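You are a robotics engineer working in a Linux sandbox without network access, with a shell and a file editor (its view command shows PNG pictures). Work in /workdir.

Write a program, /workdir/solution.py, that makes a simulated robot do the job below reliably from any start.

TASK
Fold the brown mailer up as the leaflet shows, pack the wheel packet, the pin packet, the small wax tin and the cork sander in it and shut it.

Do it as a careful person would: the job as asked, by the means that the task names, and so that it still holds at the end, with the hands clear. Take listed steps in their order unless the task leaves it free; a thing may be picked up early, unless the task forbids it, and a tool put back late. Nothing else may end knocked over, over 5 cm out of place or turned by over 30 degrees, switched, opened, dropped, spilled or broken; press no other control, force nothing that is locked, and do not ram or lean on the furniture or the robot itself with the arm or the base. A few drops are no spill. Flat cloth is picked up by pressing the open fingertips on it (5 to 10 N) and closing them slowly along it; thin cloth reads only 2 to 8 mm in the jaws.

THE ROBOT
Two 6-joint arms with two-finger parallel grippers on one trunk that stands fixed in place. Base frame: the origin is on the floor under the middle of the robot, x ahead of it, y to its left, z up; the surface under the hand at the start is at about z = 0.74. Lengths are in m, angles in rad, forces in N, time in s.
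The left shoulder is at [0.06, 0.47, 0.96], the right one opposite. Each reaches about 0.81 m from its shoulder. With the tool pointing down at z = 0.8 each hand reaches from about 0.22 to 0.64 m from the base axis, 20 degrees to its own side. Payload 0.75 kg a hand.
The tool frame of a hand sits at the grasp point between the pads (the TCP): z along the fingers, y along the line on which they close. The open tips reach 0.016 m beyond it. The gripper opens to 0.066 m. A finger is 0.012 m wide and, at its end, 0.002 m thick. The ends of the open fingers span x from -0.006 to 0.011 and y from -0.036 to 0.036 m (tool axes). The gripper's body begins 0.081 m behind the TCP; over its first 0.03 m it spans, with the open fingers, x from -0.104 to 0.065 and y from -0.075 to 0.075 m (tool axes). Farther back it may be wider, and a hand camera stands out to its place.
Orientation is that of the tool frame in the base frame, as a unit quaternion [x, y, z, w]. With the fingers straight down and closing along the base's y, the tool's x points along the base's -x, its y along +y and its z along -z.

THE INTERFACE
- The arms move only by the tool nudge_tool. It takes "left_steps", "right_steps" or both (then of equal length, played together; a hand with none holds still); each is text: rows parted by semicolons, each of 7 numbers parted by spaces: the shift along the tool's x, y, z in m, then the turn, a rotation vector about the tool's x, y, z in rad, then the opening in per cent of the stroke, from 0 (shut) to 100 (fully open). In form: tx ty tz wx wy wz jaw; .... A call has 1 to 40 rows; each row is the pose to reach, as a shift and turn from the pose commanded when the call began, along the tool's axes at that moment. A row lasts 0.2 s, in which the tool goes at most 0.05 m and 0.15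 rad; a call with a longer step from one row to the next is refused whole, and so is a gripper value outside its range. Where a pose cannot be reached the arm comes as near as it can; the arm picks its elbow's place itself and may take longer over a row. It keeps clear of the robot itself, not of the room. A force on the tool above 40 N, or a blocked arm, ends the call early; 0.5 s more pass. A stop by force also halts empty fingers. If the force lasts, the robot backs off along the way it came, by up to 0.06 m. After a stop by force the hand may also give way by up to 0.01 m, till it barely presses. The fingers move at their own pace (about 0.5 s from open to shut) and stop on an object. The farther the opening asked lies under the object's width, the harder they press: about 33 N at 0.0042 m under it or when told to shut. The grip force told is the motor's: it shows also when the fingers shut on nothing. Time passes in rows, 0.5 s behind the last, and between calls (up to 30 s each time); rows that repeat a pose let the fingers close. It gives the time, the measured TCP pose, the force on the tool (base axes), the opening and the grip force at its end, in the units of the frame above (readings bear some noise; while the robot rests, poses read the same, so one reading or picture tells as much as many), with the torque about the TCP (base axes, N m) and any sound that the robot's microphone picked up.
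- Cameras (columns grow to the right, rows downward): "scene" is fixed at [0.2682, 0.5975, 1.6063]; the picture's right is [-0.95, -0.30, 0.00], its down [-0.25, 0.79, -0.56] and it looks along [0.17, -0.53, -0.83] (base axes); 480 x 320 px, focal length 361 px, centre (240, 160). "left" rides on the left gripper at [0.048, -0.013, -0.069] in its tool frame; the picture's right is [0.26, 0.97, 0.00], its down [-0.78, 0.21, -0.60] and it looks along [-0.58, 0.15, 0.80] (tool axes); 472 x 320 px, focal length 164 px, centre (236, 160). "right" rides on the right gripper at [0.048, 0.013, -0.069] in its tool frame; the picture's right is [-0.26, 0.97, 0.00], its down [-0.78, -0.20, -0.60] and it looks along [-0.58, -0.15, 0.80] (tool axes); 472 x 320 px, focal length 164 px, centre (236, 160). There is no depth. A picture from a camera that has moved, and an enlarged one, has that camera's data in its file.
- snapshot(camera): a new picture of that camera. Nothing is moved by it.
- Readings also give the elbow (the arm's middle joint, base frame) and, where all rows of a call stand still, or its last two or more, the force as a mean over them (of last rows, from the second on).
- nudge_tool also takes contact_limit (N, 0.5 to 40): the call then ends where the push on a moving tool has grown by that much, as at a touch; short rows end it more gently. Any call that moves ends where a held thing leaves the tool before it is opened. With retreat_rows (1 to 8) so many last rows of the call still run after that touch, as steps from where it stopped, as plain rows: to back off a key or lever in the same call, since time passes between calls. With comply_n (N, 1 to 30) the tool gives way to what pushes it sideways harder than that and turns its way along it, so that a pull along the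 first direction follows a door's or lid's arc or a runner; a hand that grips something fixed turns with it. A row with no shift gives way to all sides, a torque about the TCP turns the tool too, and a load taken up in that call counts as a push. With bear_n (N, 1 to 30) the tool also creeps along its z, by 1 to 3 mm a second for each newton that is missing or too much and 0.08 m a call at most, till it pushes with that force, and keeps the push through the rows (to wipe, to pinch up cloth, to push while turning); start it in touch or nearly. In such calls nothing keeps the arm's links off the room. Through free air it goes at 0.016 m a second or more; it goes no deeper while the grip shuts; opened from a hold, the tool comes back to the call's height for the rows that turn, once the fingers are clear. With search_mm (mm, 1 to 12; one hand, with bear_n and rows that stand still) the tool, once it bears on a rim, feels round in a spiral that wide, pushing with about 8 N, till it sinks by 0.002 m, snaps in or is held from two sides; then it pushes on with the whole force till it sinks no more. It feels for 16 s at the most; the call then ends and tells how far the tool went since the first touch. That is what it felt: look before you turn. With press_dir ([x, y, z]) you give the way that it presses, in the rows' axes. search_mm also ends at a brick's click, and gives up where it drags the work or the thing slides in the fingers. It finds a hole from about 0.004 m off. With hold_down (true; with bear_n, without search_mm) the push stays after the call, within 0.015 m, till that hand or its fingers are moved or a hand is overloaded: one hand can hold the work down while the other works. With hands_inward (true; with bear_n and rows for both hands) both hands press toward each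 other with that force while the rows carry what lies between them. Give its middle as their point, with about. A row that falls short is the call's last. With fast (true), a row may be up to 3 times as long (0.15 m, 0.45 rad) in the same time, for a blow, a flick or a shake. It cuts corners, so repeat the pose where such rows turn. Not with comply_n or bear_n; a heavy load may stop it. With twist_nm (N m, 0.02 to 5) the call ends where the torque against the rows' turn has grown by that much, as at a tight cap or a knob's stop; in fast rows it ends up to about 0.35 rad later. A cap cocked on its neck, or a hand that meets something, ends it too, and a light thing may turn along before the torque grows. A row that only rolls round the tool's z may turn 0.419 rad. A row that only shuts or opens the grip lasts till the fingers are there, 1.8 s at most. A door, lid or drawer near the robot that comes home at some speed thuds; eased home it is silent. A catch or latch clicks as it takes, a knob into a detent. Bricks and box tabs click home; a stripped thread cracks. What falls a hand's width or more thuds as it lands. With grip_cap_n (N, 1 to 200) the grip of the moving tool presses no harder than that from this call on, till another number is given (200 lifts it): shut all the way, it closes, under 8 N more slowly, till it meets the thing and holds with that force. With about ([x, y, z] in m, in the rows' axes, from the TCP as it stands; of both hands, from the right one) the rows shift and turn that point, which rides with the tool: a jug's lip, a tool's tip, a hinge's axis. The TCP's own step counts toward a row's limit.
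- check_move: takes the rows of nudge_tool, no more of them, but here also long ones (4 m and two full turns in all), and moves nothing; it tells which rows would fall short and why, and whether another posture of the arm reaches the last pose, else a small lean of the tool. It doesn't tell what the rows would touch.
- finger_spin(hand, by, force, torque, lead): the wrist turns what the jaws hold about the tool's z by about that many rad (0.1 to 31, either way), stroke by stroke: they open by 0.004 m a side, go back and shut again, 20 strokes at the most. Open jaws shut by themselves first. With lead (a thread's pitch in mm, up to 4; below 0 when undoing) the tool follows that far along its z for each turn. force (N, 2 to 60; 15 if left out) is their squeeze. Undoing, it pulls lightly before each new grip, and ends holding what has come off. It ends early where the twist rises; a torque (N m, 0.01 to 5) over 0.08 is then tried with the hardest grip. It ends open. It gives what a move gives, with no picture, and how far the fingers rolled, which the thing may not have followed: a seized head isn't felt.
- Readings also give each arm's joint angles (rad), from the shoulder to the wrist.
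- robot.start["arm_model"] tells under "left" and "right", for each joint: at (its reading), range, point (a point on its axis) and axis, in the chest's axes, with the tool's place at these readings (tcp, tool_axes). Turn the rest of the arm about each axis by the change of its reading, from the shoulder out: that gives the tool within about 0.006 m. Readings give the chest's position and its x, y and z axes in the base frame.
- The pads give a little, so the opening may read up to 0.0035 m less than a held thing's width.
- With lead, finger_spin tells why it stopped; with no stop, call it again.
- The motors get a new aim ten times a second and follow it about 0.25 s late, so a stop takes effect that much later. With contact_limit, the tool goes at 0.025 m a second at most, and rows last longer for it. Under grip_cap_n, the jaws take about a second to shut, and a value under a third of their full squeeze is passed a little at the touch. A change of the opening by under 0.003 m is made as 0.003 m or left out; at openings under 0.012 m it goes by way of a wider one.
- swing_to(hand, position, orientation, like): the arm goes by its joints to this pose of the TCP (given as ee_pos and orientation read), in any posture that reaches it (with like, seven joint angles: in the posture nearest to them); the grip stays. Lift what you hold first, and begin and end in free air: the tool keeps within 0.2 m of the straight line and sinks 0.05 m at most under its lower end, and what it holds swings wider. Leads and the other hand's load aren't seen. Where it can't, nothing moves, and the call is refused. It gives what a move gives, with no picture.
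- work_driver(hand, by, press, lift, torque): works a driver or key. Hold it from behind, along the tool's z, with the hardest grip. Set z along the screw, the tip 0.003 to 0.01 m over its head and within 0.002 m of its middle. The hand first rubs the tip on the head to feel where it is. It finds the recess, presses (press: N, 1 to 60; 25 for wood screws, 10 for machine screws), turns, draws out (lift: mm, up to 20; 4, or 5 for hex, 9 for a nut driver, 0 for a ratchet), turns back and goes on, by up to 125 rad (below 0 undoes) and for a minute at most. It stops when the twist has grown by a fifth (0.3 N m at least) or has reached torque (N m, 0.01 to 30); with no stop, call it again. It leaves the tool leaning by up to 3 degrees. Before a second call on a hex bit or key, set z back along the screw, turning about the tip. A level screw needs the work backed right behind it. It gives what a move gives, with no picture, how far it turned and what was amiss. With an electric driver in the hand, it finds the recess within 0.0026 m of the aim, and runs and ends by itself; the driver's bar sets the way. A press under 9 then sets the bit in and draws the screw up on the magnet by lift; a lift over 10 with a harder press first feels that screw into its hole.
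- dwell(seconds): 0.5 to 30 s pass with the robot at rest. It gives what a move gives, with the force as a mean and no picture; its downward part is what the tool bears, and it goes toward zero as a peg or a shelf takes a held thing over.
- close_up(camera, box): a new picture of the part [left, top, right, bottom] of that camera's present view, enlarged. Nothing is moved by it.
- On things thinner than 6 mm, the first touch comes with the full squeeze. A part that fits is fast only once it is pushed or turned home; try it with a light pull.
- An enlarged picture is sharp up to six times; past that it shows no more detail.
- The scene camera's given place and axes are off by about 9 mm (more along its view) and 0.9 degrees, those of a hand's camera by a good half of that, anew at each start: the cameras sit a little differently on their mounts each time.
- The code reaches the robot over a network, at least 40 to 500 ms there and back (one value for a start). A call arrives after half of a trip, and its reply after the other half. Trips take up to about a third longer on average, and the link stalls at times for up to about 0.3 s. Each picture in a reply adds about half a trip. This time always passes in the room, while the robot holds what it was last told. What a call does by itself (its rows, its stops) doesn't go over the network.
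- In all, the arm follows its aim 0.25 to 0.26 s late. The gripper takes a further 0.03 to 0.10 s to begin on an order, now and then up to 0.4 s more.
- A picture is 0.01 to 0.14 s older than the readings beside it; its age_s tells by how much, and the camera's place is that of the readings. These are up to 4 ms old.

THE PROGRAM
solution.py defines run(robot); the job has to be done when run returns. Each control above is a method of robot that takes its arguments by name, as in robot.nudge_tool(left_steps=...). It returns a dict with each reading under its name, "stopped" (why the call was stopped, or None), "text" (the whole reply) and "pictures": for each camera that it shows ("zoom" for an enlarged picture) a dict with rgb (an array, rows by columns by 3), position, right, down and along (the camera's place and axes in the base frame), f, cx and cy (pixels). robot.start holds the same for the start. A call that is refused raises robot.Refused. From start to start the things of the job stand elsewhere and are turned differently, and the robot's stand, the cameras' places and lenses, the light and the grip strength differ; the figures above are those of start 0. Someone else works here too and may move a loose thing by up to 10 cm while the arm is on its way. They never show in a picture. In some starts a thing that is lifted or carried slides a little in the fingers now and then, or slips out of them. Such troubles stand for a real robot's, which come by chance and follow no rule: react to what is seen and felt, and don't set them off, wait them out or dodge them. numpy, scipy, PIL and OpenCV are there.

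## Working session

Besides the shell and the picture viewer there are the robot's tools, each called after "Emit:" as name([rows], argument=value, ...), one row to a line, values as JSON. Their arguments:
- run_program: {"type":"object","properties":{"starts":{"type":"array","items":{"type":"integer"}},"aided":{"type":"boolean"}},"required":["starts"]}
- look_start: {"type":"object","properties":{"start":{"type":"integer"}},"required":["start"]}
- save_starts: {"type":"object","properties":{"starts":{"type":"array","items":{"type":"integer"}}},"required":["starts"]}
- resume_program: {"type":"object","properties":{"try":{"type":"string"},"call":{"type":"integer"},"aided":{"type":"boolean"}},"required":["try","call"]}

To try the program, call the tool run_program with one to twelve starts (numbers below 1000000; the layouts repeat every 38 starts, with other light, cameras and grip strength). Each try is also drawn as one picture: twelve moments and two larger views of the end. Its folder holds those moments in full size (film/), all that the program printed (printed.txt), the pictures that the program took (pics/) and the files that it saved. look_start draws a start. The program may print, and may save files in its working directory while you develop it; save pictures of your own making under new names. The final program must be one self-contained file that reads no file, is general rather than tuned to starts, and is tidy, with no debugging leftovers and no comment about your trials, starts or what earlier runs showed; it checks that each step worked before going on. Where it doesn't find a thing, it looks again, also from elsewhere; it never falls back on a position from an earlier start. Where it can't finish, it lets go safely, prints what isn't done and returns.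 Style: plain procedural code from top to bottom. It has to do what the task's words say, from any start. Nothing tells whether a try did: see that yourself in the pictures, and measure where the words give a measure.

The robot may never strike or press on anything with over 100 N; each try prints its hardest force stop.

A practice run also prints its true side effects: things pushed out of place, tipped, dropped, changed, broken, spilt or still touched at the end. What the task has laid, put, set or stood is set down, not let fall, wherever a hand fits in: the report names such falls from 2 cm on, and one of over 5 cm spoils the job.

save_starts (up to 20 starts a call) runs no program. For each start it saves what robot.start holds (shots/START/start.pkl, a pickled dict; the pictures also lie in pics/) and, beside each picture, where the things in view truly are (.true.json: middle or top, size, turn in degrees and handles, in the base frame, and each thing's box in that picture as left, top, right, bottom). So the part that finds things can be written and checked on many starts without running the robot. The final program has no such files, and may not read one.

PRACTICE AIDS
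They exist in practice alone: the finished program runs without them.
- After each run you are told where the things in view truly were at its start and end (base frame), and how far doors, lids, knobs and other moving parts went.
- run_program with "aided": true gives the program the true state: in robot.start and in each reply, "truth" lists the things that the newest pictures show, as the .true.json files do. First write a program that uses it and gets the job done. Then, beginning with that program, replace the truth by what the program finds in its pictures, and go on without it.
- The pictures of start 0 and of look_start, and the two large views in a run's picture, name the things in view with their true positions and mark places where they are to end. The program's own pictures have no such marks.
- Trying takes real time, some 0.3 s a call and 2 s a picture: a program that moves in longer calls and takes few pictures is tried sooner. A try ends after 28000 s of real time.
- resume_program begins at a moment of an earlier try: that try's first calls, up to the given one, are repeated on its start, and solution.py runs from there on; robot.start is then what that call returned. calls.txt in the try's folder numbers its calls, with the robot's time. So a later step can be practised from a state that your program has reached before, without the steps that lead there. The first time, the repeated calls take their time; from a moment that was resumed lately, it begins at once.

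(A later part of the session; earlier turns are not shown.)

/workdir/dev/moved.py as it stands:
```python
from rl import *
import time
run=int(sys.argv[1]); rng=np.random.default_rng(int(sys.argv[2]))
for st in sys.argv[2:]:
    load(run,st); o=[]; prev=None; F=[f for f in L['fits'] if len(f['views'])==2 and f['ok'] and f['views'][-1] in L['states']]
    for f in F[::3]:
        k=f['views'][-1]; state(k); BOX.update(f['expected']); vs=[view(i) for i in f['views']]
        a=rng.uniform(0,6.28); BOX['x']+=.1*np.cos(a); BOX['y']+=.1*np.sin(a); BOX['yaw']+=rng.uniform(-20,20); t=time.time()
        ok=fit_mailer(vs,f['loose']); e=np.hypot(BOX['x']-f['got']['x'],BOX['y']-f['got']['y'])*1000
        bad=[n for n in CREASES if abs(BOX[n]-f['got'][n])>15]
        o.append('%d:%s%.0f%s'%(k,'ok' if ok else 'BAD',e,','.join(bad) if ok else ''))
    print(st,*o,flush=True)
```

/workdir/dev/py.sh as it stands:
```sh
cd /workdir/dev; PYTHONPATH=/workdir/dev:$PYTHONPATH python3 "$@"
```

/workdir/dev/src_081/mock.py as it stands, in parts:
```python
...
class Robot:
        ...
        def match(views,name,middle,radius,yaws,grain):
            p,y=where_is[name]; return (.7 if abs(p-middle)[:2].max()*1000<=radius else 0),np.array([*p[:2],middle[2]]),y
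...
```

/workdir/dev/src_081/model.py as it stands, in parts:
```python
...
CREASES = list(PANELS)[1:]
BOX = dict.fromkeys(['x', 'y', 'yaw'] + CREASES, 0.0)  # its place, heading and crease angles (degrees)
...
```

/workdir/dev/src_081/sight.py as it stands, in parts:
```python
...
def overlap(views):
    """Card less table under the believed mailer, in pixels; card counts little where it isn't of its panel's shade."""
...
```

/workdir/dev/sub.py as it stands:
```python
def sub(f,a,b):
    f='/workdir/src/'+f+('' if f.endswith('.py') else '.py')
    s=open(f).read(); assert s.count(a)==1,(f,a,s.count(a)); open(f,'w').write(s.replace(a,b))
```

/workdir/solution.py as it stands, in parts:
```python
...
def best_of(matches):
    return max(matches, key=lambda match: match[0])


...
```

```bash
cd /workdir && cat > /tmp/e.py <<'E'
from sub import sub
sub('roam','''def fit_mailer(views, loose):''','''def cast_about(views):
    """Try places all round, for the mailer may have been moved."""
    start, places = dict(BOX), []
    for i, j, k in np.ndindex(9, 9, 3):
        BOX.update(x=start['x'] + 0.028 * (i - 4), y=start['y'] + 0.028 * (j - 4), yaw=start['yaw'] + 18 * (k - 1))
        places.append((overlap(views), dict(BOX)))
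    BOX.update(best_of(places)[1])


def fit_mailer(views, loose):''')
sub('roam','''        for doubts in (loose, CREASES)[:len(views) - 1]:
            if fit_mailer(views, doubts):
''','''        for doubts, moved, needs in ((loose, False, 2), (CREASES, False, 3), (loose, True, 3)):
            if len(views) < needs:
                break
            if moved:
                cast_about(views)
            if fit_mailer(views, doubts):
''')
sub('goods','''def best_of(matches):
    return max(matches, key=lambda match: match[0])


''','')
sub('head','''def stages(table, n):''','''def best_of(scored):
    return max(scored, key=lambda item: item[0])


def stages(table, n):''')
sub('roam',"max(guesses, key=lambda guess: guess[0])","best_of(guesses)")
E
dev/py.sh /tmp/e.py; sed -i 's/        ok=fit_mailer(vs/        cast_about(vs); ok=fit_mailer(vs/' dev/moved.py; time (dev/py.sh moved.py 81 21 24 & dev/py.sh moved.py 81 33 30; wait)
```

```text
21 76:ok0 151:ok0 226:ok0 300:ok0 351:ok0 424:ok0 468:ok0 520:ok0 581:ok0 626:ok0 827:ok0 927:ok0 975:ok0 1018:ok0 1085:ok0
33 77:ok0 148:ok0 224:ok0 298:ok0 342:ok0 411:ok0 456:ok0 505:ok0 565:ok0 610:ok0 811:ok0 911:ok0 956:ok0 1000:ok0 1049:ok0 1096:BAD0
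24 77:ok0 149:ok0 260:ok0 333:ok0 381:ok0 451:ok0 497:ok0 545:ok0 605:ok0 650:ok0 851:ok0 952:ok0 999:ok0 1042:ok0 1088:ok0 1136:ok0flap
30 74:ok0 148:ok0 252:ok0 314:ok0 362:ok0 422:ok0 463:ok0 511:ok0 572:ok0 656:ok0 821:ok0 923:ok0 970:ok0 1012:ok0 1057:ok0 1102:BAD0
real	1m31.531s
user	2m55.969s
sys	0m0.280s
```

```bash
cd /workdir && wc -l src/*.py
```

```text
  206 src/arm.py
   95 src/dbg.py
   66 src/goods.py
   60 src/head.py
   52 src/kin.py
  138 src/lid.py
   67 src/main.py
   14 src/mk.py
  107 src/mock.py
   64 src/model.py
  149 src/pack.py
  227 src/roam.py
  204 src/sight.py
  408 src/work.py
 1857 total
```

```bash
cd /workdir && cat src/mk.py && cat src/head.py src/main.py src/dbg.py
```

```text
"""mk.py [final] | [upto=N] [run=R start=S call=N first=K]  -> solution.py"""
import sys,pickle,glob,py_compile
o=dict(a.split('=') if '=' in a else (a,1) for a in sys.argv[1:])
src=''.join(open('/workdir/src/%s.py'%f).read() for f in 'head kin arm model sight goods roam work pack lid main'.split())
if 'final' not in o:
    src+=open('/workdir/src/dbg.py').read()
    if 'upto' in o: src+='UPTO=%s\n'%o['upto']
    if 'run' in o:
        d=glob.glob('/workdir/runs/%03d_start%s'%(int(o['run']),o.get('start','*')))[0]; L=pickle.load(open(d+'/log.pkl','rb'))['states']
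        n=int(o['call']); st=dict(L[n],n=n)
        src+='FIRST=%s\nRESUME=%r\n'%(o['first'],pickle.dumps(st,2))
    if 'fine' in o: src+='FINE=%r\n'%{k.split(':')[0]:int(k.split(':')[1]) for k in o['fine'].split(',')}
    if 'extra' in o: src+=open(o['extra']).read()
open('/workdir/solution.py','w').write(src); py_compile.compile('/workdir/solution.py',doraise=True)
"""Fold the roll-end mailer, pack the four goods in it and shut it.

Both arms are first calibrated on the flat blank. From then on a model of the mailer is fitted to the left hand's
pictures after each move. The left hand folds; the right one holds the mailer down and fetches the goods.
"""
import re

import cv2
import numpy as np
from scipy.ndimage import map_coordinates
from scipy.spatial import cKDTree
from scipy.spatial.transform import Rotation as Rot

UP = np.array([0, 0, 1.0])
S = {}  # what is known of the robot


class Trouble(Exception):
    pass


def unit(v):
    v = np.asarray(v, float)
    return v / np.linalg.norm(v)


def rotv(v):
    return cv2.Rodrigues(np.asarray(v, float).reshape(3, 1))[0]


def yawed(degrees):
    return rotv(UP * np.radians(degrees))


def turn_of(R):
    return Rot.from_matrix(R).as_rotvec()


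def frame(z, y):
    """Tool axes with the fingers along z, closing as nearly as may be along y."""
    z = unit(z)
    y = unit(np.asarray(y, float) - z * np.dot(y, z))
    return np.column_stack([np.cross(y, z), y, z])


def leaning(way, tilt):
    """The direction that is tilted from straight down toward a level way."""
    return unit(np.asarray(way) * [1, 1, 0]) * np.sin(np.radians(tilt)) - UP * np.cos(np.radians(tilt))


def best_of(scored):
    return max(scored, key=lambda item: item[0])


def stages(table, n):
    """The rows of a table from its second on, with n steps from each to the next."""
    table = np.array(table, float)
    return [a + (b - a) * k / n for a, b in zip(table, table[1:]) for k in range(1, n + 1)]


# ---------------------------------------------------------------- the job

def draw_back(h):
    if room(h, S[h]['q'], S[h]['jaw'], surroundings(h)) < 0.02:
        grip(h, min(66, S[h]['gap'] * 1000 + 12))
        away(h, UP * 0.02 - aim(h)[1][:, 2] * 0.05)


def free_hands():
    """Let go of the card and take both hands out of the way."""
    for h in SIDE:
        for move in (settle, draw_back, park):
            try:
                move(h)
            except Trouble as trouble:
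                print('While drawing the %s hand back: %s' % (h, trouble))


def steps():
    first, second, packing, last = (0.41, 0.31, -124), (0.39, 0.24, 75), (0.39, 0.34, 75), (0.40, 0.23, -88)
    x = np.clip(BOX['x'] - 0.03, 0.31, 0.39)  # drawn no nearer to the leaflet than it lay
    return [('slide the blank into place', slide_blank, x),
            ('raise the back wall', raise_wall, 'back', (x, 0.32, -88), (0.40, 0.31, -100)),
            ('raise the front wall', raise_wall, 'front', (0.40, 0.31, -112), (0.40, 0.31, -112)),
            ('fold the left ears in', fold_ears, -1),
            ('raise the left outer wall', start_side, -1, first),
            ('roll the left inner wall over', finish_side, -1, first),
            ('turn the mailer round', move_mailer, -1, (0.43, 0.30, 145), second),
            ('fold the right ears in', fold_ears, 1),
            ('raise the right outer wall', start_side, 1, second),
            ('roll the right inner wall over', finish_side, 1, second),
            ('make room beside the mailer', move_mailer, 1, packing),
            *[('pack the ' + name, pack, name) for name in SPOTS],
            ('bring the mailer back', move_mailer, 1, second),
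            ('fold the right wing', fold_wing, 1),
            ('turn the mailer back', move_mailer, -1, (0.43, 0.28, -10), last),
            ('fold the left wing', fold_wing, -1),
            ('fold the flap', crease_flap),
            ('shut the lid', shut_lid)]


def attempt(step, *args):
    """Do a step; after trouble, draw back, look again and go on from what is found."""
    for again in range(5):
        try:
            if again:
                look(*CREASES)
            step(*args)
            return True
        except Trouble as trouble:
            print('Trouble:', trouble)
            free_hands()
    return False


def run(robot):
    begin(robot)
    try:
        calibrate()
    except Trouble as trouble:
        print('Nothing is done:', trouble)
        return
    job = steps()
    while job and attempt(*job[0][1:]):
        job.pop(0)
    free_hands()
    print('Not done: ' + '; '.join(step[0] for step in job) if job else 'The mailer is folded, packed and shut.')


# ---- development only ----
import pickle, sys, copy
np.set_printoptions(precision=1, suppress=True, linewidth=200)
LOG=[]; TR={}; SEEN=[]; LAST={}; N=[0]; VIEWS=[]
OUT=open('out.txt','w')
_print=print
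def print(*a):
    OUT.write(' '.join(str(x) for x in a)+'\n'); OUT.flush()
    if str(a[0]).startswith(('Trouble','Not','The mailer')): _print(*a)
SHORT={'front wall':'front','back wall':'back','lid':'lid','tuck flap':'flap'}
for _s,_t in(('left','L'),('right','R')):
    SHORT.update({_s+' outer wall':'outer'+_t,_s+' wall top':'top'+_t,_s+' inner wall':'inner'+_t,_s+' front ear':'earF'+_t,_s+' back ear':'earB'+_t,_s+' lid wing':'wing'+_t})
def _truth(r):
    if 'truth' in r:
        SEEN.clear()
        for t in r['truth']:
            n=t['name'].replace('brown mailer ',''); n=SHORT.get(n,n); TR[n]=t; SEEN.append(n)
def chain():
    f=sys._getframe(2); o=[]
    while f and f.f_code.co_name not in('attempt','run'):
        if f.f_code.co_name[0]!='_' and f.f_code.co_name not in('call','play','<listcomp>','<genexpr>'): o.append(f.f_code.co_name)
        f=f.f_back
    return o[::-1]
def boxerr():
    m=TR.get('brown mailer')
    if not m or 'brown mailer' not in SEEN: return ''
    d=(np.array(m['centre'])-W(0,0,1.5))@box_frame()[1]*1000
    return '| box %.0f %.0f %.0f y%.0f t%d'%(*d,(m['yaw']-BOX['yaw']+180)%360-180,m['tilt'])
def changed():
    o=[]
    for n in SEEN:
        if 'now' in TR[n]:
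            if abs(TR[n]['now']-LAST.get(n,0))>1.5: o.append('%s=%.0f'%(n,TR[n]['now'])); LAST[n]=TR[n]['now']
        elif n in GOODS:
            c=np.array(TR[n]['centre'])
            c2=(c-TR['brown mailer']['centre'])@yawed(TR['brown mailer']['yaw']) if 'brown mailer' in TR else c
            if n in LAST and abs(c-LAST[n]).max()>.003 and abs(c2-LAST[n+'2']).max()>.003: o.append('%s=%s y%.0f t%d'%(n[:5],np.round((c-W(0,0,0))@box_frame()[1]*1000),TR[n]['yaw'],TR[n]['tilt'])); LAST[n]=c; LAST[n+'2']=c2
            LAST.setdefault(n,c); LAST.setdefault(n+'2',c2)
    return ' '.join(o)
_call0=call
def call(name,**args):
    r=_call0(name,**args); _truth(r); N[0]+=1; c=chain()
    if name=='nudge_tool' or name=='swing_to':
        h=args.get('hand') or ('left' if 'left_steps' in args else 'right'); ch=changed()
        extra=' '.join([l for l in r['text'].split('\n') if l.startswith('heard')]+([r['stopped'].replace('the commanded pose is now the measured one','').replace('stopped in ','').replace(' hand)',')')[:90]] if r['stopped'] else [])+([r['text'][r['text'].index('out of reach'):][50:150]] if 'out of reach' in r['text'] else []))
        if ch or extra or not ('travel' in c or 'land' in c or 'settle' in c):
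            print('  #%d'%N[0],'>'.join(c[1:] or c),h[0],(tip(h)-W(0,0,0))@box_frame()[1]*1000,'F%d,%d,%d'%tuple(S[h]['f']@box_frame()[1]),'g%.1f'%(S[h]['gap']*1000),boxerr(),ch,extra)
    return r
_as_view0=as_view
def as_view(h,picture):
    v=_as_view0(h,picture); v['n']=N[0]
    VIEWS.append(dict(n=N[0],h=h,q=v['q'],gap=S[h]['gap'],chain=chain(),picture={k:x for k,x in picture.items() if k!='rgb'},png=cv2.imencode('.png',picture['rgb'])[1],truth={k:TR[k] for k in SEEN},box=dict(BOX),things=dict(THINGS)))
    return v
STATES={}
def _keep(tag):
    STATES[N[0]]=dict(tag=tag,LOCKED=set(LOCKED),BOX=dict(BOX),THINGS=dict(THINGS),S={k:(copy.deepcopy(v) if k in SIDE else v) for k,v in S.items() if k!='robot'})
_fit0=fit_mailer
def fit_mailer(views,loose):
    e=dict(BOX); ok=_fit0(views,loose); LOG.append(dict(views=[v['n'] for v in views],loose=loose,expected=e,got=dict(BOX),ok=ok))
    bad=' '.join('%s=%.0f(%.0f)'%(n,BOX[n],TR[n]['now']) if n in SEEN else '%s=%.0f'%(n,BOX[n]) for n in CREASES if (n in loose and len(loose)<8) or (n in SEEN and abs(BOX[n]-TR[n]['now'])>5))
    print('#%d LOOK'%N[0],'ok' if ok else 'BAD',agreement(views),'%.3f %.3f %.1f'%(BOX['x'],BOX['y'],BOX['yaw']),boxerr(),bad); _keep('look')
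    return ok
_match0=match_thing
def match_thing(views,name,middle,radius,yaws,grain):
    r=_match0(views,name,middle,radius,yaws,grain); t=TR.get(name)
    print('#%d MATCH'%N[0],name,len(views),radius,'%.2f'%r[0],r[1]*1000,'%.0f'%r[2],*(['err',(r[1]-t['centre'])*1000-[0,0,9],'%.0f'%((r[2]-t['yaw']+90)%180-90)] if t else []))
    return r
_attempt0=attempt
def attempt(step,*args):
    print('#%d STEP'%N[0],step.__name__,*args); _keep('step'); return _attempt0(step,*args)
_cal0=calibrate
def calibrate():
    _cal0(); print('#%d CAL'%N[0],'%.3f %.3f %.1f'%(BOX['x'],BOX['y'],BOX['yaw']),boxerr(),*[np.degrees(S[h]['off']) for h in SIDE])
FINE={}
_play0=play
def play(h,rows,**o):
    n=next((FINE[c] for c in chain() if c in FINE),0) if 'bear_n' not in o and 'travel' not in chain() else 0
    if not n: return _play0(h,rows,**o)
    return all(_play0(h,rows[i:i+n],**o) for i in range(0,len(rows),n))
def save(): pickle.dump(dict(fits=LOG,views=VIEWS,states=STATES,cal={h:{k:S[h][k] for k in('off','mount','casts')} for h in SIDE}),open('log.pkl','wb'))
_run0=run; _steps0=steps
RESUME=None; FIRST=0; UPTO=99
def steps(): return _steps0()[FIRST:UPTO]
def run(robot):
    global calibrate,begin
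    if RESUME:
        def begin(robot):
            S.update(robot=robot); st=pickle.loads(RESUME); N[0]=st['n']
            for k,v in st['S'].items(): S[k]=v
            BOX.update(st['BOX']); THINGS.update(st['THINGS']); LOCKED.update(st.get('LOCKED',()))
        def calibrate(): pass
    try: _run0(robot)
    finally: save()
```

```bash
cd /workdir && python3 src/mk.py && python3 src/mock.py 36 | tail -15; cat src/kin.py src/arm.py
```

```text
   335 left fold_ears>approach>travel leaflet [0.6 0.5 0.8] [-0.2  1.   0.9  0.6  1.7  0.9]
   336 left fold_ears>approach>go leaflet [0.6 0.5 0.8] [-0.2  1.1  0.9  0.6  1.7  0.9]
   340 left fold_ears leaflet [0.5 0.4 0.8] [0.  0.5 2.2 1.4 0.5 0.8]
   411 left finish_side>roll_side>approach>go leaflet [0.6 0.5 0.8] [-0.3  1.1  0.9  0.7  1.7  2.2]
   608 left finish_side>squeeze_side>press>bear table [0.4 0.3 0.8] [0.3 1.  1.3 0.1 1.8 0. ]
   1123 left crease_flap>lead otherarm [0.5 0.2 0.9] [ 0.9  0.6  2.2 -2.2  1.5  1.3]
   1124 left crease_flap>grip otherarm [0.5 0.2 0.9] [ 0.9  0.6  2.2 -2.2  1.5  1.3]
   1125 left crease_flap otherarm [0.4 0.2 0.9] [ 0.8  0.2  2.1 -1.3  0.7  0.3]
   The mailer is folded, packed and shut.
ok 36 1165 calls 174 pics 2016 s 18 cpu
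# ---------------------------------------------------------------- the arms



SIDE = {'left': 1, 'right': -1}
UPPER, FORE, HAND, BEND = 0.3059, 0.2999, 0.1999, 0.1962


def shoulder(h):
    return np.array([0.06, 0.47 * SIDE[h], 0.96])


def joints(h, p, R):
    """Joint angles (six) for a TCP pose, or None when the wrist is out of reach."""
    w = p - HAND * R[:, 2] - shoulder(h)
    d = np.linalg.norm(w)
    if not 0.1 < d < UPPER + FORE - 0.001:
        return None
    az = np.arctan2(w[1], w[0])
    line = np.arctan2(np.hypot(w[0], w[1]), w[2])
    upper = line - np.arccos((UPPER ** 2 + d * d - FORE ** 2) / (2 * UPPER * d))
    fore = line + np.arccos((FORE ** 2 + d * d - UPPER ** 2) / (2 * FORE * d))
    M = (rotv([0, 0, az]) @ rotv([0, fore, 0])).T @ R
    roll, pitch, spin = np.arctan2(M[1, 2], M[0, 2]), np.arccos(np.clip(M[2, 2], -1, 1)), np.arctan2(M[2, 1], -M[2, 0])
    k = -SIDE[h]
    return np.array([k * az, upper - BEND, fore - upper + BEND, k * roll, pitch, k * spin])


def pose_of(h, q):
    k = -SIDE[h]
    A = rotv([0, 0, k * q[0]])
    F = A @ rotv([0, q[1] + q[2], 0])
    R = F @ rotv([0, 0, k * q[3]]) @ rotv([0, q[4], 0]) @ rotv([0, 0, k * q[5]])
    return shoulder(h) + UPPER * (A @ rotv([0, q[1] + BEND, 0]))[:, 2] + FORE * F[:, 2] + HAND * R[:, 2], R


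def jacobian(h, q):
    """Rows: TCP shift and turn (base axes) for a turn of each joint."""
    p, R = pose_of(h, q)
    J = np.zeros((6, 6))
    for j in range(6):
        p1, R1 = pose_of(h, q + 1e-6 * np.eye(6)[j])
        M = R1 @ R.T
        J[:, j] = np.r_[p1 - p, M[2, 1], M[0, 2], M[1, 0]] / 1e-6
    return J


def weight(q):
    """Gravity's moment on the shoulder, in kg m."""
    return 0.741 * np.sin(q[1] + BEND) + 0.453 * np.sin(q[1] + q[2]) + 0.09 * np.sin(q[1] + q[2] + q[4] * np.cos(q[3]))


TIP = np.array([0.0025, 0, 0.016])
STIFF = np.array([250.0, 265, 227, 30, 100, 30])  # of the joints, in N m per rad
STROKE = 0.066


def note_readings(reply):
    for h in SIDE:
        if h + '_ee_pos' in reply:
            a = S[h]
            a['p'] = np.array(reply[h + '_ee_pos'])
            a['R'] = Rot.from_quat(reply[h + '_orientation']).as_matrix()
            a['q'] = np.delete(reply[h + '_joint angles'], 2)
            a['q'][:3] += np.linalg.lstsq(jacobian(h, a['q'])[:3, :3], a['p'] - pose_of(h, a['q'])[0], rcond=0.05)[0]
            a['f'] = np.array(reply.get(h + '_mean force', reply[h + '_ft_force']))
            a['gap'] = reply[h + '_finger_gap']
    return reply


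def call(name, **args):
    try:
        reply = getattr(S['robot'], name)(**args)
    except S['robot'].Refused as refusal:
        raise Trouble('%s was refused: %s' % (name, refusal))
    S['clicks'] += sum(row.count('click') for row in reply['text'].split('\n') if row.startswith('heard'))
    return note_readings(reply)


def tip_pose(h, q):
    """Where the fingertips truly are at these joint readings."""
    p, R = pose_of(h, q + S[h]['off'])
    return p + R @ TIP, R


def tip(h):
    return tip_pose(h, S[h]['q'])[0]


def finger(h, way):
    """The tip of the finger that lies toward this way."""
    P, R = tip_pose(h, S[h]['q'])
    return P + R[:, 1] * np.sign(R[:, 1] @ way) * S[h]['gap'] / 2


def aim(h):
    return tip_pose(h, S[h]['want'])


def reading_for(h, P, R):
    q = joints(h, P - R @ TIP, R)
    return None if q is None else q - S[h]['off']


def easy(h, P, R):
    """Whether the arm takes this pose well inside its joints' ranges."""
    q = reading_for(h, P, R)
    return q is not None and 0.3 < q[4] < 2.1 and abs(q[3]) < 2.7 and abs(q[5]) < 2.9 and q[1] < 1.15 and 0.4 < q[2] < 2.68


def handy(h, P, z, y):
    """Tool axes along z and y, turned the way round that twists the wrist less."""
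    ways = [frame(z, y), frame(z, -y)]
    twists = [reading_for(h, P, R) for R in ways]
    return ways[int(np.argmin([9 if q is None else abs(q[5]) for q in twists]))]


def lag(h, q, way):
    """How far the command must lead each joint as it moves this way (-1 to 1) against its friction."""
    load, trim = weight(q), S[h]['trim']
    friction = np.array([0.003, 0.003 + 0.019 * load, 0.007, 0.003, 0.005, 0.003])
    return way * friction + np.array([0, -0.026 * load, -0.004, 0, 0, 0]) + np.where(way > 0, trim[0], trim[1]) * np.abs(way)


def settle(h):
    """Command the pose that the arm reads, so that the command is known again."""
    a = S[h]
    a['cmd'], a['want'], a['pressing'] = (a['p'], a['R']), a['q'].copy(), False
    call('swing_to', hand=h, position=a['p'].tolist(), orientation=Rot.from_matrix(a['R']).as_quat().tolist())


def spaced(p, R, points, step, turn):
    """The way from a pose straight through points, each (place, axes, opening in mm), in steps of at most this size."""
    steps = []
    for p1, R1, jaw in points:
        w = turn_of(R.T @ R1)
        n = max(1, int(np.ceil(max(np.linalg.norm(p1 - p) / step, np.linalg.norm(w) / turn) - 1e-6)))
        steps += [(p + (p1 - p) * k / n, R @ rotv(w * k / n), jaw) for k in range(1, n + 1)]
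        p, R = p1, R1
    return steps


def line(h, points, step=0.03, turn=0.1):
    """Joint rows that take the fingertips straight through the points."""
    rows = [(reading_for(h, P, R), jaw) for P, R, jaw in spaced(*aim(h), points, step, turn)]
    if any(q is None for q, _ in rows):
        raise Trouble('the %s arm cannot reach %s' % (h, np.round(points[-1][0], 3)))
    return rows


def sweep(h, q0, q1):
    """Joint angles on the way from q0 to q1, all turning evenly."""
    n = int(max(np.abs(q1 - q0).max() / 0.1, np.abs((q1 - q0)[[1, 2, 4]].sum()) / 0.1,
                np.linalg.norm(pose_of(h, q1)[0] - pose_of(h, q0)[0]) / 0.035)) + 1
    return stages([q0, q1], n)


def percent(jaw):
    return np.clip(jaw / 10 / STROKE, 0, 100)


def play(h, rows, holding=False, learn=False, push=0, **options):
    """Play joint rows. Where the robot stops because a thing leaves the fingers, go on; or, if it was to be held, give False."""
    a = S[h]
    start, last, steps, stops = a['q'], a['q'], [], 0
    for q, jaw in rows:
        a['way'], last = np.clip(a['way'] + (q - last) / 0.0015, -1, 1), q
        steps.append((*pose_of(h, q + lag(h, q, a['way']) - (jacobian(h, q)[2] * push / STIFF if push else 0)), jaw))
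    while steps:
        (p0, R0), steps = a['cmd'], spaced(*a['cmd'], steps, 0.048, 0.145)
        turns = [turn_of(R0.T @ R) for _, R, _ in steps[:40]]
        n = next((k for k, w in enumerate(turns) if np.linalg.norm(w) > 2.8), len(turns))
        text = ';'.join(' '.join('%.6f' % x for x in [*(R0.T @ (p - p0)), *w, percent(jaw)]) for (p, _, jaw), w in zip(steps[:n], turns))
        a['cmd'], a['jaw'] = steps[n - 1][:2], steps[n - 1][2]
        reply = call('nudge_tool', **{h + '_steps': text}, **options)
        if reply['stopped'] or 'out of reach' in reply['text']:
            settle(h)
            stops += 1
            if 'left the tool' not in str(reply['stopped']) or stops > 12:
                raise Trouble(reply['stopped'] or 'a move of the %s arm fell short' % h)
            if holding:
                return False
            n = min(int(re.search(r'row (\d+)', reply['stopped'])[1]), len(steps) - 1)
        steps = steps[n:]
    a['want'] = rows[-1][0]
    if learn:
        moved = (np.abs(a['way']) > 0.99) & ((a['q'] - start) * a['way'] > 0.004)
        miss = np.clip(a['want'] - a['q'], -0.01, 0.01) * moved
        a['trim'] += 0.6 * np.array([miss * (a['way'] > 0), miss * (a['way'] < 0)])
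    return True


def follow(h, points, step=0.03, turn=0.1, **options):
    return play(h, line(h, points, step, turn), **options)


def go(h, P, R=None, jaw=None, **options):
    follow(h, [(P, aim(h)[1] if R is None else R, S[h]['jaw'] if jaw is None else jaw)], **options)


def away(h, shift):
    """Draw the hand off from what it touches."""
    go(h, aim(h)[0] + shift, step=0.015)
    if S[h]['pressing']:
        settle(h)


def bear(h, points, force, **options):
    """Follow the points while pushing straight down with this force."""
    S[h]['pressing'] = True
    return follow(h, points, holding=True, bear_n=force, press_dir=(S[h]['cmd'][1].T @ -UP).tolist(), **options)


def press(h, force, points=None, **options):
    """As bear, by default on the spot, with the command leading each soft joint so that the fingers don't drag."""
    points = points or [(*aim(h), S[h]['jaw'])] * 7
    follow(h, points[:1] * 2, push=0.8 * force)
    bear(h, points, force, push=0.8 * force, **options)


def land(h, P, force=4):
    """Lower the fingertips onto whatever lies at P until they press lightly."""
    go(h, P + UP * 0.018, step=0.015, learn=True)
    go(h, P + UP * 0.006, step=0.006, learn=True)
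    free = S[h]['f'][2]
    for z in np.arange(0.0045, -0.012, -0.0015):
        go(h, P + UP * z)
        if S[h]['f'][2] - free > force:
            return
    raise Trouble('the %s hand felt nothing where the mailer should be' % h)


def grip(h, jaw, force=200):
    """Move only the fingers; gives the gap in mm at which they come to rest."""
    S[h]['jaw'] = jaw
    for _ in range(4):
        gap = S[h]['gap']
        call('nudge_tool', **{h + '_steps': '0 0 0 0 0 0 %.1f' % percent(jaw)}, grip_cap_n=force)
        if abs(S[h]['gap'] - gap) < 0.001 or abs(S[h]['gap'] - jaw / 1000) < 0.001:
            break
    return S[h]['gap'] * 1000


def begin(robot):
    S.update(robot=robot, clicks=0, edge=0.1)
    for h in SIDE:
        S[h] = dict(off=np.zeros(6), mount=np.zeros(6), way=np.zeros(6), trim=np.zeros((2, 6)), casts=[])
    note_readings(robot.start)
    for h in SIDE:
        a, picture = S[h], robot.start['pictures'][h]
        a['lens'] = a['R'].T @ (picture['position'] - a['p'])
        a['ray'] = a['R'].T @ unit(picture['along'] - 0.36 * picture['down'])  # passes just clear of the fingers
    call('dwell', seconds=0.5)
    for h in SIDE:
        settle(h)
        S[h]['jaw'] = S[h]['gap'] * 1000
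```

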